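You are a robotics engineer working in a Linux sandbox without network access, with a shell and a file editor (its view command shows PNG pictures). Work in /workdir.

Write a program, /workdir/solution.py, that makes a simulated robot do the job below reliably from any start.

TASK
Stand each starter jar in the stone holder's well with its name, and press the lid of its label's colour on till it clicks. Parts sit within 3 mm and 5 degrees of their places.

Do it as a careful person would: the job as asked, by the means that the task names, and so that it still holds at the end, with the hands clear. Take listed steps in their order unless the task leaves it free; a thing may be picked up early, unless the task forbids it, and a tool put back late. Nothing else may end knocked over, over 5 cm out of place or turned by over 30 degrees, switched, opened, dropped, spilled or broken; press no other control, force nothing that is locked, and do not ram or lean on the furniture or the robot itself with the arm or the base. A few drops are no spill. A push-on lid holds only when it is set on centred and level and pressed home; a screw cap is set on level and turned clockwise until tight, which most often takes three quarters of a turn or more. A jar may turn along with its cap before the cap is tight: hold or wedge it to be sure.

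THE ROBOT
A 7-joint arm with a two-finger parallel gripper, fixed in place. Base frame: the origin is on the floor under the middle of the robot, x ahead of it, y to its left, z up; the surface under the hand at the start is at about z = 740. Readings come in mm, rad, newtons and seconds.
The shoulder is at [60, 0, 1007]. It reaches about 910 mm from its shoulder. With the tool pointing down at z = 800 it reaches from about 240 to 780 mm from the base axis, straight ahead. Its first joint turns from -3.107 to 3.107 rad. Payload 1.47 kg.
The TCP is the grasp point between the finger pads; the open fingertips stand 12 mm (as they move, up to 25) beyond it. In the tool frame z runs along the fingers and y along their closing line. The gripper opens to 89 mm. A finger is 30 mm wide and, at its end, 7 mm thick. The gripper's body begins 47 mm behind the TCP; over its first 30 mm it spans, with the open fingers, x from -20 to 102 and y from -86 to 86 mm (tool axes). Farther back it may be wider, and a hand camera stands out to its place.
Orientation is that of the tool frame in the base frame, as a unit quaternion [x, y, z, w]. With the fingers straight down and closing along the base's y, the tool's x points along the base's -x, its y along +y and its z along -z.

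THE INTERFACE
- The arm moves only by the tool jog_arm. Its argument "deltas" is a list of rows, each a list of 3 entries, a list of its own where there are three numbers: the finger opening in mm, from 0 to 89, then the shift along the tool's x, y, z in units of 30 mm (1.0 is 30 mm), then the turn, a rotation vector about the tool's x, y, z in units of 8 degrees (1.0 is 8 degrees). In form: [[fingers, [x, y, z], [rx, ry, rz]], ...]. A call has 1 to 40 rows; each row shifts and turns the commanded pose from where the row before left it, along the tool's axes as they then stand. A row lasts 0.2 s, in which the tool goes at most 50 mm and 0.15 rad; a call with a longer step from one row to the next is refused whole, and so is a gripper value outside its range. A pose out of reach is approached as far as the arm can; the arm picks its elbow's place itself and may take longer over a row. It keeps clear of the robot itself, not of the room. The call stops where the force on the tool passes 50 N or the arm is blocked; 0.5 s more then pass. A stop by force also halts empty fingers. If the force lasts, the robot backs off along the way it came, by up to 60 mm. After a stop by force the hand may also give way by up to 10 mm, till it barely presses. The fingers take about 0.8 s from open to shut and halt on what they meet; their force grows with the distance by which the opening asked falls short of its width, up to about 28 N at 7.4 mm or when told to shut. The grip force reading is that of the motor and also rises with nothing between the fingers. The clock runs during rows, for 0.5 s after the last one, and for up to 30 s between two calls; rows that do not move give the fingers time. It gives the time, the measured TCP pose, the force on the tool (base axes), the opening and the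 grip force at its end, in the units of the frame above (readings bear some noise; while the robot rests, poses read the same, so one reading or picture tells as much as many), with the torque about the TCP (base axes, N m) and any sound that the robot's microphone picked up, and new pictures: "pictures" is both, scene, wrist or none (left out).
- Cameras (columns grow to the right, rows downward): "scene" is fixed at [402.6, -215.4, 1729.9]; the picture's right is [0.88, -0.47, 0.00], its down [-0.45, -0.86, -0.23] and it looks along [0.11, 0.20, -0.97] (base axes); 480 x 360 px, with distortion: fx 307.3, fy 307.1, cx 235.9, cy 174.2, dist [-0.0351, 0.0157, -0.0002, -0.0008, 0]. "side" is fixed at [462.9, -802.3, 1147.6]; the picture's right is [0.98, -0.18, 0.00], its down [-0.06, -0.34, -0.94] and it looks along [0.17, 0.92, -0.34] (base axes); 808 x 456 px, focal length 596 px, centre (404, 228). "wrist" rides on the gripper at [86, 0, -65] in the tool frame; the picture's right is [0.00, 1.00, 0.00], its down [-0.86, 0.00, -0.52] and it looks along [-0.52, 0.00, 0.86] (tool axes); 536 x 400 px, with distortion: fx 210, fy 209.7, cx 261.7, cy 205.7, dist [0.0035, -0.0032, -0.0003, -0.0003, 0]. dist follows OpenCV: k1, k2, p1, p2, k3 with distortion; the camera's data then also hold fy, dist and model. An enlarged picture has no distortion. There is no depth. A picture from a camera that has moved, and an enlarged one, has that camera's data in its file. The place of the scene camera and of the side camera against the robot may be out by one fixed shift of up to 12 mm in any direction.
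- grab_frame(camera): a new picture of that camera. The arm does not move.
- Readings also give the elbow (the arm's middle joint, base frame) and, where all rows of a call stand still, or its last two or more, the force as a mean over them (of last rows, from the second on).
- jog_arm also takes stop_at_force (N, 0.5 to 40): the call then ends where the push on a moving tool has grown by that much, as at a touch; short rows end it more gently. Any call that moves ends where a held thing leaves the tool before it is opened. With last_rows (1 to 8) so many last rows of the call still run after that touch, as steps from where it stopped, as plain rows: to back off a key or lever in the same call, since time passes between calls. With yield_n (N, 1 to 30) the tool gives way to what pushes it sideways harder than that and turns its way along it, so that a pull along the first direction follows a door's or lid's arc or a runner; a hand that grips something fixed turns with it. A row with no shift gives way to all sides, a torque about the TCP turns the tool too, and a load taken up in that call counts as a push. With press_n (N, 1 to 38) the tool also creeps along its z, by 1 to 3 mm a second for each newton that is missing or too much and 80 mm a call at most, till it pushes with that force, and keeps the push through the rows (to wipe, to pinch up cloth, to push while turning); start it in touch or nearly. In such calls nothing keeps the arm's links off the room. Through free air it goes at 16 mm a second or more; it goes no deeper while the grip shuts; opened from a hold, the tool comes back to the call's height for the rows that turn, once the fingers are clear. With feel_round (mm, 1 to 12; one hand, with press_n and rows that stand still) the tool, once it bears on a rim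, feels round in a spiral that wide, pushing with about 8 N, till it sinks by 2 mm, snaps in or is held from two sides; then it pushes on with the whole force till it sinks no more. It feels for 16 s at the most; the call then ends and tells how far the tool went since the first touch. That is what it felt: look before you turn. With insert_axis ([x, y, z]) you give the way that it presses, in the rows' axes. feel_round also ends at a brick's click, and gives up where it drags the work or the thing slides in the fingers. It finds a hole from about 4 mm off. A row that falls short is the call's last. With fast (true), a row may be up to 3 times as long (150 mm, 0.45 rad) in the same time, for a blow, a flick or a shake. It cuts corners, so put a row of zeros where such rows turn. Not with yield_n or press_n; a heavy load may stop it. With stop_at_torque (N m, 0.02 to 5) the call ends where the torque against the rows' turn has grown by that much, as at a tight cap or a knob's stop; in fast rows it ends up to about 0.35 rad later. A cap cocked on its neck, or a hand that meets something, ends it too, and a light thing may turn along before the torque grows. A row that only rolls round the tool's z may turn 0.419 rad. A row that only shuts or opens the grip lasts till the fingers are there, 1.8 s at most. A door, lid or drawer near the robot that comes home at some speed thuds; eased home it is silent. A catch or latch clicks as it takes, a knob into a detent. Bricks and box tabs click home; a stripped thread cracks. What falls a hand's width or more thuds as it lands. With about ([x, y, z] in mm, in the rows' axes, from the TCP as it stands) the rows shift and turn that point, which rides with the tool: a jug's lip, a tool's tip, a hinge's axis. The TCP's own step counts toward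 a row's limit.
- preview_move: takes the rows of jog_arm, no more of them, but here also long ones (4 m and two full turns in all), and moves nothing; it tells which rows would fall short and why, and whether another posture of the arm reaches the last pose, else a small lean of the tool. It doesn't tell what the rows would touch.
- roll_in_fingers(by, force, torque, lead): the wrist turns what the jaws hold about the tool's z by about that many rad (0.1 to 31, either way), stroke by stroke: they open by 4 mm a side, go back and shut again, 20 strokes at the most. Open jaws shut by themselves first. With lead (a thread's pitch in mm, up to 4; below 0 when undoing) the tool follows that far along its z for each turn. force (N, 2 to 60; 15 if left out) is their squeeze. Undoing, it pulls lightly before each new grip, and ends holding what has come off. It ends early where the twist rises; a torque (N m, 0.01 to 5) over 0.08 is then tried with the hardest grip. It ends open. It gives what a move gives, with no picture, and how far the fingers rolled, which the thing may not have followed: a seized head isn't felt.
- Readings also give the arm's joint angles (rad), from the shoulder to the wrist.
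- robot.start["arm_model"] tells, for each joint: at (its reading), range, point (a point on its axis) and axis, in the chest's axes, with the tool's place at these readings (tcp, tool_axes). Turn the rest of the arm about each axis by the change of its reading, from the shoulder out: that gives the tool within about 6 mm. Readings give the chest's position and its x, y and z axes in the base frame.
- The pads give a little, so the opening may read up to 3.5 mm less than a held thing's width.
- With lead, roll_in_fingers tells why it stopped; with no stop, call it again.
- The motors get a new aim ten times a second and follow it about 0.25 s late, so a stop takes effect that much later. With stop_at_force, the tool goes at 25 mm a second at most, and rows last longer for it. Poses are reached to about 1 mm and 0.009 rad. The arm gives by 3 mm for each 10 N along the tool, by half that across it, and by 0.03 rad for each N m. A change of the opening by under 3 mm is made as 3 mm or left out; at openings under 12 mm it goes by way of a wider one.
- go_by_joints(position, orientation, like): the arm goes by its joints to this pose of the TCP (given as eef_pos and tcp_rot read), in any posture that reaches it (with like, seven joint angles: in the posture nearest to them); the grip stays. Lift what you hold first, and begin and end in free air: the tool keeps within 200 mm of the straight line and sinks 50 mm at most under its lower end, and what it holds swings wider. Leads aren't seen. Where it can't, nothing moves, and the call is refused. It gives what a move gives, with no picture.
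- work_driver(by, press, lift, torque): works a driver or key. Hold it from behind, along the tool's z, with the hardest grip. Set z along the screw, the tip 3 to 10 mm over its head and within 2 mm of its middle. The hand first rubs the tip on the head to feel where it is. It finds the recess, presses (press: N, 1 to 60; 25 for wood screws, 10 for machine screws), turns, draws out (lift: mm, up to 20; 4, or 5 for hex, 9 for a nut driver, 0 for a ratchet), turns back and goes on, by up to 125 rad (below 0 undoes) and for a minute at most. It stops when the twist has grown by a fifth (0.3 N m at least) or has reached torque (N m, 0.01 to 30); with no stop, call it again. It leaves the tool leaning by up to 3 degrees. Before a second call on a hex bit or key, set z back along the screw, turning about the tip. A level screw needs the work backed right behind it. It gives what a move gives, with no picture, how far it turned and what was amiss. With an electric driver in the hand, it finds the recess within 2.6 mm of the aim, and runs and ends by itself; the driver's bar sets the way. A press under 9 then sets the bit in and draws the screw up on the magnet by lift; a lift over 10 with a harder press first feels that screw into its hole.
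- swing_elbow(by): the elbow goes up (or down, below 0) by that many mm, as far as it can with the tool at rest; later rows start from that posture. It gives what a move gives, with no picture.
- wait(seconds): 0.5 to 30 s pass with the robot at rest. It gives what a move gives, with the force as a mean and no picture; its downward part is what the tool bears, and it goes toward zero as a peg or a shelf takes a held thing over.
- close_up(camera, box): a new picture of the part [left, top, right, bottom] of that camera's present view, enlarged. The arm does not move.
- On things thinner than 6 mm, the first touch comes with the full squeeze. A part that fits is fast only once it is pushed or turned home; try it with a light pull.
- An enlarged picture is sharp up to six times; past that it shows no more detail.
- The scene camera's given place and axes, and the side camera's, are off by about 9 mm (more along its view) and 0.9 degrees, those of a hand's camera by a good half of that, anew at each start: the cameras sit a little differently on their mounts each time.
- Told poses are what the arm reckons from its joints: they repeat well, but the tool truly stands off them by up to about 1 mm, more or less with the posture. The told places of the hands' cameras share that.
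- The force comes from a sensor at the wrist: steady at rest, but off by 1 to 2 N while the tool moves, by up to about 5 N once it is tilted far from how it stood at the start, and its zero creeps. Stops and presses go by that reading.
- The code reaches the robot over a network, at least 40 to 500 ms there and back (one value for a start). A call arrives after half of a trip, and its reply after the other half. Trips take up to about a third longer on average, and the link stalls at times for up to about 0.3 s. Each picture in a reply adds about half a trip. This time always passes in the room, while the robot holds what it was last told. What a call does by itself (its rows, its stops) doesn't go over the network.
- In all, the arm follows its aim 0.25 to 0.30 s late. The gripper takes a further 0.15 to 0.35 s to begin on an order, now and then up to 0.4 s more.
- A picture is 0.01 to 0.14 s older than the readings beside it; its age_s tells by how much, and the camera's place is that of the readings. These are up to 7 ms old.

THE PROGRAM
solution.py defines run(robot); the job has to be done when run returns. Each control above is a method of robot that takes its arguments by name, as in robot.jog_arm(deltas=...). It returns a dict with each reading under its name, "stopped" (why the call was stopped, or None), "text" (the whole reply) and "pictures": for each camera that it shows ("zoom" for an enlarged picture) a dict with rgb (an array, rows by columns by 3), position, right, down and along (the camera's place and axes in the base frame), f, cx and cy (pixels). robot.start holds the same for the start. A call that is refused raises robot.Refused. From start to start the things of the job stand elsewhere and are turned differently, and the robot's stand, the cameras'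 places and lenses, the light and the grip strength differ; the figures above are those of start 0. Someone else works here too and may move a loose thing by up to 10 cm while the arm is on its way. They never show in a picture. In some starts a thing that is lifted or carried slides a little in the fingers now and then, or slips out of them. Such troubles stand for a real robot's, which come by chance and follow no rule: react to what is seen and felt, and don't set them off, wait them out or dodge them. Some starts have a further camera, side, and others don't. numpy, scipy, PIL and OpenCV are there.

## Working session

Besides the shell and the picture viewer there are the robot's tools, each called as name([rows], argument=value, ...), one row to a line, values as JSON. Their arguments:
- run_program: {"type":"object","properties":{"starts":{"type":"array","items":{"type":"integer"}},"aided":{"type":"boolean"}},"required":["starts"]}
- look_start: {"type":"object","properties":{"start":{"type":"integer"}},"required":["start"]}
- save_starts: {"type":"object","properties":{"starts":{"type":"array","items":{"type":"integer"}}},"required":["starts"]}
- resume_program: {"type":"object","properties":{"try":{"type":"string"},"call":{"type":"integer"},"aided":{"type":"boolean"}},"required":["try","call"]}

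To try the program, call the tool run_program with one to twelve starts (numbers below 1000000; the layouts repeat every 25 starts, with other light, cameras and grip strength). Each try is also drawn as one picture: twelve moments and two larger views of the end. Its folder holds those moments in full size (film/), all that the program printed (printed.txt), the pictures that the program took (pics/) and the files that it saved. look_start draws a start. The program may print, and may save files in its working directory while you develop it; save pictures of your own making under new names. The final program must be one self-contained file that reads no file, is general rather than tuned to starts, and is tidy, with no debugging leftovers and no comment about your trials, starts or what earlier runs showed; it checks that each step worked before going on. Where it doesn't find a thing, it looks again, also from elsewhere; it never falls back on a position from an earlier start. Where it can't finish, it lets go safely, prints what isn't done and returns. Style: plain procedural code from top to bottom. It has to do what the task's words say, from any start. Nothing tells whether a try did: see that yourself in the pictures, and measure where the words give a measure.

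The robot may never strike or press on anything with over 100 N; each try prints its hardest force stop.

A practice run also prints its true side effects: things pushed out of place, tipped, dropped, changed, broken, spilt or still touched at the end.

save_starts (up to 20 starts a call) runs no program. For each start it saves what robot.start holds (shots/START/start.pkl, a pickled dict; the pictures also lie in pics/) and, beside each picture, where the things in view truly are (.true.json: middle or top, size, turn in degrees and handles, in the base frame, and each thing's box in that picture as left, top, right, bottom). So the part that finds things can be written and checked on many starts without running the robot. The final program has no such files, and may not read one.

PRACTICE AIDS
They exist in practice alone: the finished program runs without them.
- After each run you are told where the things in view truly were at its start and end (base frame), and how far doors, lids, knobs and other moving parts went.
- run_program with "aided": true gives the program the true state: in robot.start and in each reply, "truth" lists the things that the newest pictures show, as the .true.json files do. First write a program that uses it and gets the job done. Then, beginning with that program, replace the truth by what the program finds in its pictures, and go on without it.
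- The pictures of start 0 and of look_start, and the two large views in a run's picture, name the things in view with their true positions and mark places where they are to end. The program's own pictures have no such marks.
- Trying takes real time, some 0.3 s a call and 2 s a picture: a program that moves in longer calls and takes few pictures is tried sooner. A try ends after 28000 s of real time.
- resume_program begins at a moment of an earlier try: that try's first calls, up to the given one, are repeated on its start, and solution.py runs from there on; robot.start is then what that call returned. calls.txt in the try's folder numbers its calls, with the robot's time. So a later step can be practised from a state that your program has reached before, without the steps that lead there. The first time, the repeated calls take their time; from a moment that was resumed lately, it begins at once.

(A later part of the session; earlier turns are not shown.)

```bash
cd /workdir && cat src/b_see.py
```

```text
# ---------------------------------------------------------------- pictures

def make_view(job, picture):
    """A wrist picture with its calibrated camera, its colour masks and its edge tones."""
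    view = SimpleNamespace(picture=picture, size=np.array(picture["rgb"].shape[1::-1]))
    view.told_origin = np.array(picture["position"], float)
    view.told_axes = np.column_stack([picture["right"], picture["down"], picture["along"]])
    view.tool = view.told_axes @ CAMERA_AXES.T
    view.tcp = view.told_origin - view.tool @ CAMERA_PLACE
    set_mount(view, job.mount)
    set_colours(view, job.gains)
    return view


def set_colours(view, gains):
    image = cv2.GaussianBlur((view.picture["rgb"] * gains).astype(np.float32), (0, 0), 0.7)
    hue, strength, value = cv2.split(cv2.cvtColor(image / 255, cv2.COLOR_RGB2HSV))
    strength = strength * (strength * value > 0.05)
    view.masks = {
        "red": ((hue < 14) | (hue > 335)) & (strength > 0.33),
        "yellow": (hue < 66) & ((hue > 38) & (strength > 0.4) | (hue > 33) & (strength > 0.6)),
        "green": (hue > 75) & (hue < 175) & (strength > 0.15),
        "blue": (hue > 195) & (hue < 255) & (strength > 0.2),
        "pale": (value > 0.35) & (strength < 0.24),
        "wood": (hue > 14) & (hue < 36) & (strength > 0.27),
    }
    r, g, b = cv2.split(image)
    view.tones = {"red": r + b - 2 * g, "yellow": 1.5 * g - b - 0.5 * r, "green": 2 * g - r - b, "blue": b - r,
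                  "bright": (r + g + b) / 2, "dim": -(r + g + b) / 3, "white": image.min(-1)}


def set_mount(view, mount):
    view.origin = view.told_origin + view.told_axes @ mount[:3]
    view.axes = view.told_axes @ Rotation.from_rotvec(mount[3:]).as_matrix()


def project(view, points):
    picture = view.picture
    local = (points - view.origin) @ view.axes
    flat = local[..., :2] / np.maximum(local[..., 2:], 1.0)
    if "dist" in picture:
        square = np.minimum((flat ** 2).sum(-1, keepdims=True), 3.0)
        flat = flat * (1 + picture["dist"][0] * square + picture["dist"][1] * square ** 2)
    focal = [picture["f"], picture.get("fy", picture["f"])]
    return flat * focal + [picture["cx"] - 0.5, picture["cy"] - 0.5]


def at_height(view, pixel, z):
    """Where the ray through a pixel meets the height z, or None if it looks too flat."""
    picture = view.picture
    flat = (np.asarray(pixel) + 0.5 - [picture["cx"], picture["cy"]]) / picture["f"]
    ray = unit(view.axes @ np.r_[flat, 1.0])
    return view.origin + ray * (z - view.origin[2]) / ray[2] if ray[2] < -0.25 else None


def sample(view, mask, points):
    """The values of a mask or tone at these points in space; 0 outside of the picture."""
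    pixels = np.rint(project(view, points)).astype(int)
    inside = ((pixels >= 0) & (pixels < view.size)).all(-1)
    pixels = np.clip(pixels, 0, view.size - 1)
    return mask[pixels[..., 1], pixels[..., 0]] * inside.astype(np.float32)


def blob_places(view, mask, z):
    """The middles of the mask's blobs, taken to lie at the height z."""
    joined = cv2.morphologyEx(mask.astype(np.uint8), cv2.MORPH_CLOSE, np.ones((3, 3), np.uint8))
    _, _, stats, middles = cv2.connectedComponentsWithStats(joined)
    areas = stats[1:, cv2.CC_STAT_AREA]
    largest = [i for i in np.argsort(-areas)[:25] if areas[i] >= 6]
    places = [at_height(view, middles[1 + i], z) for i in largest]
    return [place for place in places if place is not None]


def blank(view, mask, points):
    """Clears the part of the mask that these points span."""
    hull = cv2.convexHull(np.clip(project(view, points), -5000, 5000).astype(np.int32))
    cv2.fillConvexPoly(mask, hull, 0)


# ---------------------------------------------------------------- fitting outlines to edges

def find_edges(view, points, outward, tone, reach):
    """Searches across a curve in space for the steepest fall of a tone.

    Returns the edge pixels, their normals scaled to mm per pixel, and which of them count.
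    """
    pixels = project(view, points)
    along = unit(np.gradient(pixels, axis=0))
    normals = np.column_stack([-along[:, 1], along[:, 0]])
    normals *= np.sign((normals * (project(view, points + outward) - pixels)).sum(1))[:, None]
    scale = view.picture["f"] / np.linalg.norm(points.mean(0) - view.origin)
    steps = np.arange(-1, 1.001, 0.5 / np.ceil(max(2.5, reach * scale))) * np.ceil(max(2.5, reach * scale))
    lines = pixels[:, None] + steps[:, None] * normals[:, None]
    profile = map_coordinates(view.tones[tone], [lines[..., 1], lines[..., 0]], order=1, cval=np.nan)
    fall = np.nan_to_num(profile[:, :-2] - profile[:, 2:])
    peak, rows = np.clip(fall.argmax(1), 1, fall.shape[1] - 2), np.arange(len(pixels))
    before, top, after = (fall[rows, peak + k] for k in (-1, 0, 1))
    fine = np.clip(0.5 * (before - after) / np.minimum(before - 2 * top + after, -1e-6), -1, 1)
    edges = pixels + normals * (steps[peak + 1] + 0.5 * fine)[:, None]
    return edges, normals / scale, top > 3.0


def fit_outline(views, outline, guess, spread, reaches):
    """Fits the values that outline(view, values) turns into curves to the edges in the views.

    spread tells how far each value may be from its guess; reaches are the ever narrower search
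    widths. Returns the values and, for each curve, the share of it that lies on an edge.
    """
    values, spread = np.array(guess, float), np.array(spread, float)
    for reach in reaches:
        found = [[find_edges(view, *curve, reach) for curve in outline(view, values)] for view in views]
        counts = np.concatenate([good for curves in found for _, _, good in curves])

        def misses(trial):
            return np.concatenate([
                ((project(view, curve[0]) - edges) * normals).sum(1)
                for view, curves in zip(views, found)
                for curve, (edges, normals, _) in zip(outline(view, trial), curves)])

        now = misses(values)
        slopes = np.column_stack([(misses(values + 1e-3 * step) - now) * 1e3 for step in np.diag(spread)])
        change, soft = np.zeros(len(values)), max(0.25, reach / 4)
        for _ in range(6):
            weights = counts / (1 + ((now + slopes @ change) / soft) ** 2) / (3 * soft) ** 2
            change = -np.linalg.solve(slopes.T @ (weights[:, None] * slopes) + np.eye(len(values)),
                                      slopes.T @ (weights * now) + (values - guess) / spread)
        values = values + change * spread
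    close = counts & (np.abs(misses(values)) < 0.6)
    ends = np.cumsum([len(good) for curves in found for _, _, good in curves])
    return values, np.array([part.mean() for part in np.split(close, ends[:-1])])


# ---------------------------------------------------------------- the holder and the leaflet

def on_holder(holder, local):
    """Points of the holder's top, given from its middle. A holder is (x, y, top, yaw)."""
    return holder[:3] + np.asarray(local, float) @ turned(holder[3]).T


def slot_x(slot):
    return (slot - 1.5) * WELL_PITCH


def well_top(job, colour):
    return on_holder(job.holder, [slot_x(job.slots.index(colour)), WELL_OFFSET, 0.0])


def seat_of(job, thing):
    """Where the thing's underside is to end."""
    return well_top(job, thing.colour) + ((LID_SEAT if thing.kind == "lid" else 0) - WELL_DEPTH) * UP


def holder_corners(holder):
    return on_holder(holder, (CORNERS - UP) * HOLDER_SIZE / 2)


def holder_outline(holder, slots, wells):
    """The edges of the labels, and perhaps those of the wells."""
    curves, axes = [], turned(holder[3])
    run = np.linspace(-0.8, 0.8, 9)[:, None]
    ring = np.array([level(angle) for angle in np.linspace(0, 2 * np.pi, 29, endpoint=False)])
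    for slot, colour in enumerate(slots):
        x = slot_x(slot)
        for side in np.array([[1, 0], [-1, 0], [0, 1], [0, -1]]):
            flat = (side + run * side[::-1]) * LABEL_HALF + [x, LABEL_OFFSET]
            local = np.column_stack([flat, np.full(len(flat), LABEL_RISE)])
            curves.append((on_holder(holder, local), axes[:, :2] @ side, colour))
        if wells:
            curves.append((on_holder(holder, ring * WELL_RADIUS + [x, WELL_OFFSET, 0]), ring @ axes.T, "dim"))
    return curves


def label_middles(holder):
    return on_holder(holder, [[slot_x(slot), LABEL_OFFSET, LABEL_RISE] for slot in range(4)])


def bare_stone(holder):
    return on_holder(holder, [[slot_x(gap - 0.5), y, 0] for gap in range(5) for y in (-37, -12, 12, 40)])


def spot_holder(views, top):
    """Looks for four coloured labels in a row on pale stone. Returns the holder and their order."""
    patch = np.array([[x, y, 0] for x in (-26, -13, 0, 13, 26) for y in (-8, 8)])
    labels = np.array([patch + [slot_x(slot), LABEL_OFFSET, 0] for slot in range(4)])
    best = (0.5, None, None)
    for view in views:
        places = [(colour, place) for colour in COLOURS for place in blob_places(view, view.masks[colour], top)]
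        for (colour, first), (other, second) in itertools.permutations(places, 2):
            apart = np.linalg.norm(second - first) / WELL_PITCH
            gaps = int(round(apart))
            if colour == other or gaps not in (2, 3) or abs(apart / gaps - 1) > 0.07:
                continue
            yaw = np.arctan2(*(second - first)[1::-1])
            for slot in range(4 - gaps):
                middle = (first + second) / 2 - turned(yaw) @ [slot_x(slot + gaps / 2), LABEL_OFFSET, 0]
                holder = np.r_[middle, yaw]
                cover = np.array([sample(view, view.masks[c], on_holder(holder, labels)).mean(1) for c in COLOURS])
                slots = [COLOURS[i] for i in cover.argmax(0)]
                score = cover.max(0).mean() * sample(view, view.masks["pale"], bare_stone(holder)).mean()
                if len(set(slots)) == 4 and cover.max(0).min() > 0.2 and score > best[0]:
                    best = (score, holder, slots)
    return best[1:]


def balance_colours(job, views):
    """Takes the camera's colour cast out, so that the holder's stone looks grey."""
    greys = np.array([np.concatenate([sample(view, view.picture["rgb"][..., channel], bare_stone(job.holder))
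                                      for view in views]) for channel in range(3)]).T
    greys = greys[(greys.min(1) > 70) & (greys.max(1) < 250)]
    if len(greys) > 8:
        job.gains = np.median(greys.mean(1, keepdims=True) / greys, axis=0)
    for view in views:
        set_colours(view, job.gains)


def calibrate(job, views):
    """Fits the camera's mount and the holder together. Returns the share of edges that agree."""
    guess, spread = np.r_[job.mount, job.holder], np.array([6, 6, 6, 0.01, 0.01, 0.01, 20, 20, 8, 0.1])
    sightings = [(view, *spot_holder([view], job.holder[2])) for view in views]
    sightings = [(view, project(view, label_middles(holder))) for view, holder, slots in sightings
                 if slots == job.slots and np.linalg.norm(holder[:2] - job.holder[:2]) < 60]

    def label_misses(steps):
        values, misses = guess + steps * spread, [steps]
        for view, pixels in sightings:
            set_mount(view, values[:6])
            scale = view.picture["f"] / np.linalg.norm(job.holder[:3] - view.origin)
            misses.append((project(view, label_middles(values[6:])) - pixels).ravel() / (2 * scale))
        return np.concatenate(misses)

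    def outline(view, values, wells):
        set_mount(view, values[:6])
        return holder_outline(values[6:], job.slots, wells)

    values = guess + spread * least_squares(label_misses, np.zeros(10), loss="soft_l1").x
    values, _ = fit_outline(views, lambda view, trial: outline(view, trial, False), values, spread, (6, 4.5, 3))
    values, shares = fit_outline(views, lambda view, trial: outline(view, trial, True), values, spread, (2, 1.2))
    job.mount, job.holder, job.table = values[:6], values[6:], values[8] - HOLDER_SIZE[2]
    for view in views:
        set_mount(view, job.mount)
    return shares.mean()


def measure_holder(job, view):
    """The holder as this view shows it, or None if it isn't where it was."""
    holder, shares = fit_outline([view], lambda _, trial: holder_outline(trial, job.slots, True),
                                 job.holder, [2, 2, 0.3, 0.006], (4, 2, 1.2))
    sides, wells = shares.reshape(4, 5)[:, :4], shares.reshape(4, 5)[:, 4]
    return holder if sides.sum() / 4 + wells.sum() > 0.8 else None


def on_leaflet(leaflets, table, across, up):
    """Points on the faces of leaflets (x, y, yaw), which are given by the middles of their feet."""
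    x, y, yaw = (np.asarray(leaflets)[..., k, None] for k in range(3))
    back = up * np.sin(LEAFLET_LEAN)
    return np.stack([x + back * np.cos(yaw) - across * np.sin(yaw), y + back * np.sin(yaw) + across * np.cos(yaw),
                     table + up * np.cos(LEAFLET_LEAN) + 0 * x], axis=-1)


def leaflet_corners(job):
    length = LEAFLET_HEIGHT / np.cos(LEAFLET_LEAN)
    return on_leaflet(job.leaflet, job.table, np.array([-0.5, 0.5, 0.5, -0.5]) * LEAFLET_WIDTH,
                      np.array([0, 0, length, length]))


def spot_leaflet(job, views):
    """Finds the leaning leaflet by its pale border against the table; None if there is none."""
    def border(inset):
        half, rise = LEAFLET_WIDTH / 2 - inset, np.array([25.0, 60.0, 95.0, 130.0])
        across = np.r_[np.linspace(-190, 190, 12), np.full(4, -half), np.full(4, half)]
        return across, np.r_[np.full(12, inset), rise, rise]

    pale = [view.masks["pale"].astype(np.uint8) for view in views]
    for view, mask in zip(views, pale):
        blank(view, mask, holder_corners(job.holder))
    ranges = (np.arange(600, 1050, 16.0), np.arange(-500, 501, 24.0), np.radians(np.arange(-45, 46, 5.0)))
    for inset, step in ((14, 5.0), (7, 2.0), (4, 1.0)):
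        trials = np.stack(np.meshgrid(*ranges), -1).reshape(-1, 3)
        inner, outer = (on_leaflet(trials, job.table, *border(side * inset)) for side in (1, -1))
        scores = sum((sample(view, mask, inner) * sample(view, view.masks["wood"], outer)).mean(1)
                     for view, mask in zip(views, pale))
        best = trials[scores >= 0.98 * scores.max()].mean(0) if inset < 14 else trials[scores.argmax()]
        near = np.arange(-5, 6) * step
        ranges = (best[0] + near, best[1] + 1.5 * near, best[2] + near / 250)
    return best if scores.max() > 0.5 else None


# ---------------------------------------------------------------- jars and lids

def on_round(view, bases, axes, spots):
    """Points (height, radius, angle from the side that faces the camera) of round things."""
    bases, axes = np.asarray(bases)[..., None, :], np.asarray(axes)[..., None, :]
    toward = view.origin - bases
    front = unit(toward - (toward * axes).sum(-1, keepdims=True) * axes)
    height, radius, angle = (spots[:, k, None] for k in range(3))
    return bases + height * axes + radius * (np.cos(angle) * front + np.sin(angle) * np.cross(axes, front))


def arc(height, radius, start, end, count):
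    return np.column_stack([np.full(count, height), np.full(count, radius), np.radians(np.linspace(start, end, count))])


def share(view, mask, bases, axes, *arcs):
    return sample(view, mask, on_round(view, bases, axes, np.vstack(arcs))).mean(-1)


def face_toward(view, bases, axes):
    """Poses of a lid of the same outline, turned so that the camera looks at its top."""
    away = ((view.origin - bases) * axes).sum(-1, keepdims=True) < HEIGHT["lid"] / 2
    return bases + away * HEIGHT["lid"] * axes, np.where(away, -axes, axes)


def lid_likeness(view, mask, bases, axes):
    """How well a colour mask fits a lid at each of these poses; 1 at best."""
    bases, axes = face_toward(view, bases, axes)
    inside = share(view, mask, bases, axes, arc(15, 24.5, 90, 270, 9), arc(15, 14, 0, 300, 6), arc(2.5, 25.5, -80, 80, 7))
    return inside - share(view, mask, bases, axes, arc(17, 31, 80, 280, 11), arc(-1, 31, -80, 80, 9))


def band_share(view, mask, bases, axes):
    return share(view, mask, bases, axes, *(arc(height, RADIUS["jar"], -55, 55, 11) for height in (29.5, 36, 42)))


def dough_likeness(view, bases, axes):
    """How much the view shows a pale disc where the dough's top would be; 1 at best."""
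    inner, outer = (sample(view, view.tones["white"], on_round(view, bases, axes, arc(DOUGH_HEIGHT, radius, 0, 340, 18)))
                    for radius in (19, 28.5))
    return (np.clip((inner - outer) / (0.3 * inner + 1), -1, 1) * (outer > 0)).mean(-1)


def jar_likeness(view, mask, bases, axes):
    """How well a jar fits at each of these poses: by its dough from above, by its band from the side."""
    steep = np.maximum((unit(view.origin - bases - DOUGH_HEIGHT * axes) * axes).sum(-1), 0) ** 2
    beside = [arc(BAND_LOW - 4, 28.5, -50, 50, 7), arc(BAND_HIGH + 4, 26.5, -50, 50, 7), arc(36, 33, -90, 90, 2)]
    side = band_share(view, mask, bases, axes) - sum(share(view, mask, bases, axes, spots) for spots in beside) / 2
    full, empty = (share(view, view.tones["white"], bases, axes, arc(low, 26, -35, 35, 4), arc(low + 8, 26, -35, 35, 4))
                   for low in (10, 64))
    side += 0.3 * np.clip((full - empty) / (0.3 * full + 1), -1, 1) * (steep < 0.3)
    return steep * dough_likeness(view, bases, axes) + (1 - steep) * side


LIKENESS = {"jar": jar_likeness, "lid": lid_likeness}


def round_outline(view, kind, colour, base, axis, dough, facing):
    """The edges of a lid, or of a jar's band and dough; facing is half the angle of the visible side."""
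    def curve(spots, step, tone):
        points = on_round(view, base, axis, spots)
        return points, on_round(view, base, axis, spots + step) - points, tone

    if kind == "lid":
        base, axis = face_toward(view, base, axis)
        return [curve(arc(15.5, 27.2, facing + 8, 352 - facing, 48), [0, 1, 0], colour),
                curve(arc(0.5, 27.4, 5 - facing, facing - 5, 32), [0, 1, 0], colour)]
    curves = [curve(arc(dough, DOUGH_RADIUS, 0, 352, 44), [0, 1, 0], "bright")]
    if facing > 40:
        curves += [curve(arc(BAND_LOW, RADIUS["jar"], 8 - facing, facing - 8, 36), [-1, 0, 0], colour),
                   curve(arc(BAND_HIGH, RADIUS["jar"], 8 - facing, facing - 8, 36), [1, 0, 0], colour)]
    return curves


def measure(view, thing, frame, spread):
    """Fits a jar or lid to the view, from its known pose. Returns the share of edges that agree.

    spread tells how far it may have shifted along and tipped about the frame's axes. The thing
    keeps its pose, and the share is 0, if the fit is a poor one.
    """
    aside = np.linalg.norm(np.cross(view.origin - thing.base, thing.axis))
    facing = max(10.0, np.degrees(np.arccos(min(1.0, RADIUS[thing.kind] / max(aside, 1.0)))))

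    def placed(values):
        axis = Rotation.from_rotvec(frame @ values[3:6]).apply(thing.axis)
        base = middle_of(thing) + frame @ values[:3] - axis * HEIGHT[thing.kind] / 2
        return base, axis, thing.dough + values[6]

    values, shares = fit_outline(
        [view], lambda _, trial: round_outline(view, thing.kind, thing.colour, *placed(trial), facing),
        np.zeros(7), np.r_[spread, thing.dough_doubt], (4, 2.5, 1.5, 0.9))
    if shares.mean() < 0.45:
        return 0.0
    thing.base, thing.axis, thing.dough = placed(values)
    return shares.mean()


def tell_sides(view, lid):
    """Turns the lid's axis the right way: its open side shows a light rim round a darker hollow."""
    base, axis = face_toward(view, lid.base, lid.axis)
    rim, inside = (sample(view, view.tones["bright"], on_round(view, base, axis, arc(HEIGHT["lid"], radius, 90, 270, 15)))
                   for radius in (25.5, 21.5))
    hollow = np.median(rim / np.maximum(inside, 1)) > 1.15
    lid.base, lid.axis = (base + HEIGHT["lid"] * axis, -axis) if hollow else (base, axis)


def band_colour(views, base):
    """The colour of the band of a jar that stands at base, and its lead over the next colour."""
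    weights = []
    for view in views:
        edges = project(view, base + np.outer([BAND_LOW, BAND_HIGH], UP))
        in_view = (edges > 0).all() and (edges < view.size).all()
        weights.append(in_view * min(np.linalg.norm(edges[1] - edges[0]), 10) ** 2)
    shares = np.dot(weights, [[band_share(view, view.loose[c], base, UP) for c in COLOURS] for view in views])
    second, first = np.sort(shares)[-2:] / max(sum(weights), 1)
    return COLOURS[shares.argmax()], first - second


# ---------------------------------------------------------------- searching the table

def mark_loose(job, view):
    """Notes where the view shows each colour apart from the holder's label and the leaflet."""
    view.loose = {}
    for slot, colour in enumerate(job.slots):
        view.loose[colour] = mask = view.masks[colour].astype(np.uint8)
        label = CORNERS * np.r_[LABEL_HALF + 2, 0] + [slot_x(slot), LABEL_OFFSET, 0]
        blank(view, mask, on_holder(job.holder, label))
        if job.leaflet is not None:
            blank(view, mask, leaflet_corners(job))


def ground(job, kind, points):
    """The height at which a jar or lid would rest at these points: on the table, the holder or a seat."""
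    local = (points - job.holder[:3]) @ turned(job.holder[3])
    heights = np.where((np.abs(local[:, :2]) < HOLDER_SIZE[:2] / 2).all(1), job.holder[2], job.table)
    for colour in COLOURS:
        seat = seat_of(job, job.things[kind, colour])
        if kind == "jar" or job.things["jar", colour].placed:
            heights[np.linalg.norm(points[:, :2] - seat[:2], axis=1) < 16] = seat[2]
    return heights


def square_round(job, kind, place, half, step):
    """Resting places in a square round this place."""
    steps = np.arange(-half, half + 0.1, step)
    bases = place + np.stack(np.meshgrid(steps, steps, 0), -1).reshape(-1, 3)
    bases[:, 2] = ground(job, kind, bases)
    return bases


def best_views(scores, count):
    """The mean score in the best few of the views; in the others a thing may be hidden."""
    return np.sort(scores, axis=0)[-count:].mean(0)


def peak(bases, scores):
    best = bases[scores.argmax()]
    return scores.max(), bases[(scores >= scores.max() - 0.03) & (bases[:, 2] == best[2])].mean(0)


def spot_jars(job, views):
    """Finds upright jars by their dough and tells them apart by their bands. Returns their bases by colour."""
    bases = square_round(job, "jar", np.array([600.0, 0.0, 0.0]), 660, 6)
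    bases = bases[(bases[:, 0] > 230) & (np.linalg.norm(bases - SHOULDER, axis=1) < TABLE_REACH)]
    scores = best_views([dough_likeness(view, bases, UP) for view in views if "dist" in view.picture], 2)
    found = {}
    for _ in range(10):
        place = bases[scores.argmax()]
        scores[np.linalg.norm(bases - place, axis=1) < 45] = -1
        near = square_round(job, "jar", place, 8, 1)
        score, base = peak(near, best_views([dough_likeness(view, near, UP) for view in views], 2))
        colour, lead = band_colour(views, base)
        if score > 0.6 and lead > 0.1 and score + lead > found.get(colour, (0,))[0]:
            found[colour] = (score + lead, base)
    return {colour: base for colour, (_, base) in found.items()}


def spot_lid(job, views, colour):
    """Looks for the lid lying flat anywhere in the views. Returns its likeness, base and axis."""
    best = (0.0, None)
    for view in views:
        for place in blob_places(view, view.loose[colour], job.table + 11)[:4]:
            if np.linalg.norm(place - SHOULDER) < TABLE_REACH:
                bases = square_round(job, "lid", place, 18, 1.5)
                place = peak(bases, lid_likeness(view, view.masks[colour], bases, UP))[1]
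                bases = square_round(job, "lid", place, 5, 1)
                scores = best_views([lid_likeness(each, each.masks[colour], bases, UP) for each in views], 2)
                best = max(best, peak(bases, scores), key=lambda option: option[0])
    return *best, UP


def search_pose(job, views, masks, thing, middles, axes):
    """Narrows trial poses down to the one that looks most like the thing. Returns likeness, base and axis."""
    chance = np.random.default_rng(0)
    for spread in (8, 5, 3.5, 2.5, 1.5, 1, 0.5):
        bases = middles - axes * HEIGHT[thing.kind] / 2
        scores = best_views([LIKENESS[thing.kind](view, mask, bases, axes) for view, mask in zip(views, masks)], 3)
        rise = middles[:, 2] - half_extent(thing.kind, axes)[:, 2] - job.table
        order = np.argsort(np.maximum(0.001 * rise, -0.03 * rise) - scores)
        found = scores[order[0]], bases[order[0]], axes[order[0]]
        picks = np.resize(order[:50], 1500)
        middles = middles[picks] + chance.normal(0, spread, (1500, 3))
        axes = unit(axes[picks] + chance.normal(0, spread / 30, (1500, 3)))
    return found


def spot_fallen(job, views, thing):
    """Looks for the thing in any pose, anywhere in the views. Returns its likeness, base and axis."""
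    masks = [view.loose[thing.colour].copy() for view in views]
    other = job.things["lid" if thing.kind == "jar" else "jar", thing.colour]
    if thing.kind == "jar" and other.base is not None:
        for view, mask in zip(views, masks):
            blank(view, mask, box_round(other, 1))
    places = [place for view, mask in zip(views, masks) for height in range(10, 111, 10)
              for place in blob_places(view, mask, job.table + height)[:3]
              if np.linalg.norm(place - SHOULDER) < TABLE_REACH]
    if not places:
        return 0.0, None, UP
    chance = np.random.default_rng(0)
    middles = chance.choice(np.array(places), 20000) + chance.normal(0, 12, (20000, 3))
    axes = unit(chance.normal(0, 1, (20000, 3)))
    axes[:, 2] = np.abs(axes[:, 2]) * (chance.random(20000) < 0.6)
    return search_pose(job, views, masks, thing, middles, unit(axes))
```

```bash
cd /workdir && cat src/c_move.py src/z_dev.py
```

```text
# ---------------------------------------------------------------- room for the hand

def tip_length(opening):
    """How far the fingertips stand beyond the TCP; they swing forward as they close."""
    return np.sqrt(55.0 ** 2 - (opening / 2 - 9.0) ** 2) - 29.9


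def box_points(xs, ys, zs):
    lines = [np.linspace(low, high, 2 + int(abs(high - low) // 16)) for low, high in (xs, ys, zs)]
    return np.stack(np.meshgrid(*lines), -1).reshape(-1, 3)


@functools.cache
def hand_points(opening):
    """Points that fill the hand, in the tool frame: fingers, knuckles, body, camera, wrist."""
    tip, half = tip_length(opening), opening / 2
    finger = np.vstack([box_points((-15, 15), (half, half + 7), (tip - 12, tip)),
                        box_points((-15, 15), (half, half + 14), (tip - 35, tip - 14)),
                        box_points((-14, 14), (half, half + 20), (tip - 50, tip - 38)),
                        box_points((-8, 8), (half + 15, half + 46), (tip - 95, tip - 68))])
    return np.vstack([finger, finger * [1, -1, 1], box_points((-22, 28), (-53, 53), (-80, -47)),
                      box_points((-38, 38), (-50, 50), (-200, -95)), box_points((-60, -35), (-20, 20), (-125, -75)),
                      box_points((72, 108), (-16, 16), (-100, -52)), box_points((-48, 48), (-48, 48), (-300, -215))])


def beyond(*excesses):
    """The distance from a solid, given how far points lie outside of each of its bounds."""
    excesses = np.array(excesses)
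    return np.linalg.norm(np.maximum(excesses, 0), axis=0) + np.minimum(excesses.max(0), 0)


def clearance(job, points, apart_from=()):
    """The least distance of these points from the holder, the leaflet and the jars and lids."""
    local = (points - job.holder[:3]) @ turned(job.holder[3])
    gaps = [beyond(np.abs(local[:, 0]) - HOLDER_SIZE[0] / 2, np.abs(local[:, 1]) - HOLDER_SIZE[1] / 2, local[:, 2])]
    if job.leaflet is not None:
        back, across, up = ((points - np.r_[job.leaflet[:2], job.table]) @ turned(job.leaflet[2])).T
        face = np.maximum(up * np.sin(LEAFLET_LEAN) - back * np.cos(LEAFLET_LEAN), up - LEAFLET_HEIGHT)
        gaps.append(beyond(face, np.abs(across) - LEAFLET_WIDTH / 2, back - LEAFLET_DEPTH) - 5)
    for thing in job.things.values():
        if thing.base is not None and thing is not job.held and not any(thing is other for other in apart_from):
            offsets = points - middle_of(thing)
            along = offsets @ thing.axis
            aside = np.linalg.norm(offsets - along[:, None] * thing.axis, axis=1)
            gaps.append(beyond(aside - RADIUS[thing.kind], np.abs(along) - HEIGHT[thing.kind] / 2))
    return min(gap.min() for gap in gaps)


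def room(job, pose, local, apart_from=()):
    """The clearance of the tool's points at a pose; all but the fingers keep off the table too."""
    points = pose[:3] + local @ tool_axes(pose).T
    return min(clearance(job, points, apart_from), points[local[:, 2] < -45, 2].min() - job.table)


def reach_left(pose):
    """How far the arm is from being stretched, folded up or at the end of its roll."""
    axis = tool_axes(pose)[:, 2]
    to_wrist = pose[:3] - WRIST_BACK * axis - SHOULDER
    span = np.hypot(to_wrist @ axis, np.linalg.norm(np.cross(to_wrist, axis)) - WRIST_ASIDE)
    roll = np.radians(140) - abs(pose[3] - bearing(pose))
    return min(ARM_LENGTH - span, span - 230, np.linalg.norm(to_wrist[:2]) - 200, 200 * roll)


def between(start, end, count):
    return start + np.linspace(0, 1, count + 1)[:, None] * (end - start)


def steps_needed(start, end, shift, turn):
    change = end - start
    return int(np.ceil(max(np.linalg.norm(change[:3]) / shift, np.linalg.norm(change[3:]) / turn, 1e-6)))


def load_points(job):
    """Points round the underside and the top of the held thing, in the tool frame."""
    side = np.array([0.0, 1.0, 0.0])
    front = unit(np.cross(side, job.held.axis_in_hand))
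    ring = np.array([np.cos(a) * front + np.sin(a) * side for a in np.radians(np.arange(0, 360, 30))])
    ring = np.vstack([ring * RADIUS[job.held.kind], np.zeros(3)]) + job.held.base_in_hand
    return np.vstack([ring, ring + job.held.axis_in_hand * HEIGHT[job.held.kind]])


def rising_heights(poses, is_clear):
    """The heights at which the hand gets through these poses without ever going down; None if it can't."""
    heights, height = [], poses[0, 2]
    for pose in poses:
        while height < 1200 and not is_clear(np.r_[pose[:2], height, pose[3:]]):
            height += 10
        heights.append(height)
    return np.array(heights) if height < 1200 else None


def find_route(job, goal):
    """A clear way to the goal: low over the table with a load, higher than any jar without one."""
    local, floor = hand_points(max(job.reading["opening"], job.grip)), HEIGHT["jar"] + 10
    if job.held is not None:
        local, floor = np.vstack([local, load_points(job)]), CARRY_HEIGHT[job.held.kind]

    def is_clear(pose):
        return pose[2] + (local @ tool_axes(pose)[2]).min() > job.table + floor and room(job, pose, local) > margin

    middle = (job.pose + goal) / 2
    aside = np.cross(unit((goal - job.pose)[:3] * [1, 1, 0]), UP)
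    swerves = [size * aside for size in (0, 60, -60, 120, -120)] + [-130 * level(bearing(middle))]
    for margin in (16.0, 8.0):
        routes = []
        for swerve in swerves:
            corner = shifted(middle, swerve)
            first, second = (between(a, b, steps_needed(a, b, 15, 0.1)) for a, b in ((job.pose, corner), (corner, goal)))
            poses = np.vstack([first, second[1:]])
            there, back = rising_heights(poses, is_clear), rising_heights(poses[::-1], is_clear)
            if there is None or back is None:
                continue
            heights = np.minimum(there, back[::-1])
            steps = np.maximum(heights[:-1], heights[1:])
            route = []
            for index, (pose, before, after) in enumerate(zip(poses, np.r_[job.pose[2], steps], np.r_[steps, goal[2]])):
                if before != after or index in (len(first) - 1, len(poses) - 1):
                    route += [np.r_[pose[:2], height, pose[3:]] for height in (before, after)]
            poses[:, 2] = heights
            if min(reach_left(pose) for pose in poses) > 0:
                routes.append(((heights - job.table).sum() + np.linalg.norm(swerve), route))
        if routes:
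            return min(routes, key=lambda option: option[0])[1]
    raise Setback("there is no clear way for the hand")


# ---------------------------------------------------------------- moving and looking

def follow_hand(job):
    job.held.base = job.pose[:3] + job.axes @ job.held.base_in_hand
    job.held.axis = job.axes @ job.held.axis_in_hand


def take_reading(job, reading):
    job.reading, job.axes = reading, Rotation.from_quat(reading["tcp_rot"]).as_matrix()
    job.pose = pose_of(np.array(reading["eef_pos"], float), job.axes)
    job.clicks += "snap" in str(reading.get("heard"))
    if job.held is not None:
        follow_hand(job)


def rows_through(job, poses):
    """The rows of jog_arm that lead from the present pose through these."""
    position, axes, rows = job.pose[:3], job.axes, []
    for pose in poses:
        turn = np.degrees(Rotation.from_matrix(axes.T @ tool_axes(pose)).as_rotvec())
        rows.append([job.grip, (axes.T @ (pose[:3] - position) / 30).tolist(), (turn / 8).tolist()])
        position, axes = pose[:3], tool_axes(pose)
    return rows


def jog(job, rows, **options):
    """Runs the rows and returns why they were stopped, if they were."""
    for start in range(0, len(rows), 40):
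        take_reading(job, job.robot.jog_arm(deltas=rows[start:start + 40], **options))
        stopped = job.reading["stopped"]
        if job.held is not None and (job.reading["opening"] < 42 or "left the tool" in str(stopped)):
            thing = job.held
            let_go(job, RELEASE_OPENING)
            thing.base = None
            raise Setback(f"the {title(thing)} slipped out of the fingers")
        if stopped:
            return stopped
    return None


def move(job, *goals):
    """Moves through the goals in free air; a load is started and stopped gently."""
    poses, start = [], job.pose
    for goal in goals:
        count = steps_needed(start, goal, *((42, 0.12) if job.held is None else (24, 0.09)))
        shares = np.linspace(0, 1, count + 1)[1:]
        if count > 1:
            shares = np.r_[0.35, np.arange(1, count), count - 0.35, count] / count
        if count > 1 or np.abs((goal - start) * [1, 1, 1, 100, 100]).max() > 0.5 or goal is goals[-1]:
            poses += list(start + shares[:, None] * (goal - start))
        start = goal
    stopped = jog(job, rows_through(job, poses))
    if stopped:
        raise Setback(f"the hand was stopped on its way ({stopped})")


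def travel(job, goal):
    move(job, *find_route(job, goal))


def feel_to(job, goal, force):
    """Moves slowly to the goal. Returns whether a touch ended the move."""
    poses = between(job.pose, goal, steps_needed(job.pose, goal, 4, 0.02))[1:]
    return jog(job, rows_through(job, poses), stop_at_force=force) is not None


def stand_still(job, count, **options):
    jog(job, [[job.grip, [0, 0, 0], [0, 0, 0]]] * count, **options)


def set_fingers(job, opening):
    job.grip = float(opening)
    stand_still(job, 2)


def let_go(job, opening):
    job.held = None
    set_fingers(job, opening)
    move(job, shifted(job.pose, 60 * UP))


def borne_weight(job):
    take_reading(job, job.robot.wait(seconds=0.5))
    return -job.reading.get("mean force", job.reading["ft_force"])[2]


def enlarge(job, box):
    reply = job.robot.close_up(camera="wrist", box=[int(edge) for edge in box])
    return make_view(job, reply["pictures"]["zoom"])


def look(job, points):
    """A wrist picture, enlarged round these points."""
    camera = SimpleNamespace(picture=job.lens, told_axes=job.axes @ CAMERA_AXES,
                             told_origin=job.pose[:3] + job.axes @ CAMERA_PLACE)
    set_mount(camera, job.mount)
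    size = np.array(job.lens["rgb"].shape[1::-1])
    pixels = project(camera, points)
    low = np.clip(pixels.min(0) - 8, 0, size - 100)
    return enlarge(job, (*low, *np.clip(pixels.max(0) + 8, low + 100, size)))


# ================= development logging (not part of the final program)
import pickle as _pk, sys as _sys, traceback as _tb, time as _time
np.set_printoptions(precision=1, suppress=True, linewidth=200)
_LOG = open('dev.txt', 'w'); _J = {}; _REC = []; _HOOK = []
def _p(*a):
    print(*a, file=_LOG, flush=True)
_SKIP = ('t','eef_pos','tcp_rot','ft_force','mean force','ft_torque','opening','grasp_force','joint angles','elbow','chest position','chest axes',"joints allow a turn about the tool's z of")
class _Proxy:
    def __init__(s, r): s._r = r; s.start = r.start; s.n = 0; s.truth = {}; s.Refused = r.Refused; s.pic=0
    def __getattr__(s, name):
        f = getattr(s._r, name)
        def call(**k):
            for h in _HOOK: h(name, k)
            s.n += 1
            r = f(**k)
            for t in r.get('truth') or []:
                o = s.truth.get(t['name']); h = _J.get('job') and _J['job'].held
                if h and _tname(h) == t['name']: t['held'] = True
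                if o and 'centre' in t and 'held' not in t and (np.linalg.norm(np.subtract(t['centre'], o['centre'])) > 1.9 or abs(t.get('tilt', 0) - o.get('tilt', 0)) > 6):
                    _p(f"   {'..' if 'held' in o else '!!'} #{s.n} TRUTH {t['name']} {o['centre']} -> {t['centre']} tilt {t.get('tilt')}")
                s.truth[t['name']] = t
            if r.get('pictures') and 'job' in _J:
                j = _J['job']
                _REC.append(dict(what='pic', n=s.n, truth=r.get('truth'), mount=j.mount.copy(), gains=j.gains.copy(), holder=j.holder, leaflet=j.leaflet, table=j.table, things={k: dict(vars(t)) for k, t in j.things.items()}))
            if 'eef_pos' in r:
                extra = [l for l in r['text'].split('\n') if l.split(':')[0] not in _SKIP]
                opts = ''.join(f' {a[:4]}{b}' for a, b in k.items() if a in ('stop_at_force', 'press_n', 'feel_round'))
                _p(f"#{s.n} t{r['t']} {name[:3]}{len(k.get('deltas', []))}{opts} p{r['eef_pos']} F{r.get('mean force') or r['ft_force']} w{r['opening']} q{np.round(r['joint angles'], 1)}", ' | '.join(extra).replace('the force on the tool changed by as much as was asked', 'TOUCH').replace("; the commanded pose now lies on the row's line, as far along as the tool got", '')[:300])
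            return r
        return call
def _tname(t): return t.colour + ' lid' if t.kind == 'lid' else GRAINS[t.colour] + ' starter jar'
def _err(thing, base=None, axis=None):
    tr = _J['r'].truth.get(_tname(thing))
    if base is None: base, axis = thing.base, thing.axis
    return f"err{base + axis * HEIGHT[thing.kind] / 2 - tr['centre']} tt{tr['tilt']}" if tr and base is not None else ''
_measure, _fit = measure, fit_outline
def fit_outline(*a):
    r = _fit(*a); _J['fit'] = r[1]; return r
def measure(view, thing, frame, spread):
    before = (thing.base.copy(), thing.axis.copy(), thing.dough)
    ok = _measure(view, thing, frame, spread)
    _p(f"   #{_J['r'].n} meas {title(thing)} {ok > 0} {np.round(_J['fit'] * 100).astype(int)} base{thing.base} hand{(thing.base - view.tcp) @ view.tool} ax{thing.axis * 57.3} d{thing.dough:.1f} {_err(thing)}")
    _REC.append(dict(what='meas', n=_J['r'].n, kind=thing.kind, colour=thing.colour, before=before, after=(thing.base.copy(), thing.axis.copy(), thing.dough), ok=ok, frame=frame, spread=spread, doubt=thing.dough_doubt))
    return ok
def _wrap(name, show):
    f = globals()[name]
    def g(*a, **k):
        t = _time.process_time(); r = f(*a, **k); t = _time.process_time() - t
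        _p('   ' + name, show(a, r), f'({t:.1f}s)' if t > 2 else ''); return r
    globals()[name] = g
_take = take_reading
def take_reading(job, reading):
    _J['job'] = job; _take(job, reading)
_deg = np.array([1, 1, 1, 57.3, 57.3])
_wrap('calibrate', lambda a, r: f"{r:.2f} {a[0].mount * [1, 1, 1, 1e3, 1e3, 1e3]} {a[0].holder * [1, 1, 1, 57.3]} g{a[0].gains * 100}")
_wrap('spot_jars', lambda a, r: ' '.join(f"{c}{b}{_err(a[0].things['jar', c], b, UP)}" for c, b in r.items()))
_wrap('spot_lid', lambda a, r: f"{a[2]} {r[0]:.2f} {r[1]} {_err(a[0].things['lid', a[2]], r[1], UP) if r[1] is not None else ''}")
_wrap('spot_fallen', lambda a, r: f"{title(a[2])} {r[0]:.2f} {r[1]} {r[2] * 57.3} {_err(a[2], r[1], r[2]) if r[1] is not None else ''}")
_wrap('spot_leaflet', lambda a, r: None if r is None else r * [1, 1, 57.3])
_wrap('choose_grasp', lambda a, r: f"{title(a[1])} " + (f"rank{r[0]} {r[1] * _deg} {r[2]}" if r else 'None'))
_wrap('measure_holder', lambda a, r: f"{None if r is None else (r - a[0].holder) * [1, 1, 1, 57.3]} {_J['fit'].reshape(4, 5)[:, :4].sum() / 4:.1f}+{_J['fit'].reshape(4, 5)[:, 4].sum():.1f}")
_wrap('line_up', lambda a, r: r)
_wrap('locate', lambda a, r: r)
_wrap('pick_up', lambda a, r: f"{r:.2f}N")
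_wrap('free_spot', lambda a, r: r)
_wrap('check_work', lambda a, r: sum(t.placed for t in a[0].things.values()))
_wrap('find_route', lambda a, r: ' '.join('%.0f,%.0f,%.0f' % tuple(p[:3]) for i, p in enumerate(r) if i == 0 or (p != r[i - 1]).any()))
_print = print
def print(*a, **k):
    if 'file' not in k: _p('>>>>', *a)
    _print(*a, **k)
_run = run
def run(robot):
    _J['r'] = _Proxy(robot)
    try: _run(_J['r'])
    except Exception:
        _p(_tb.format_exc()); raise
    finally:
        _pk.dump(_REC, open('rec.pkl', 'wb'))
```

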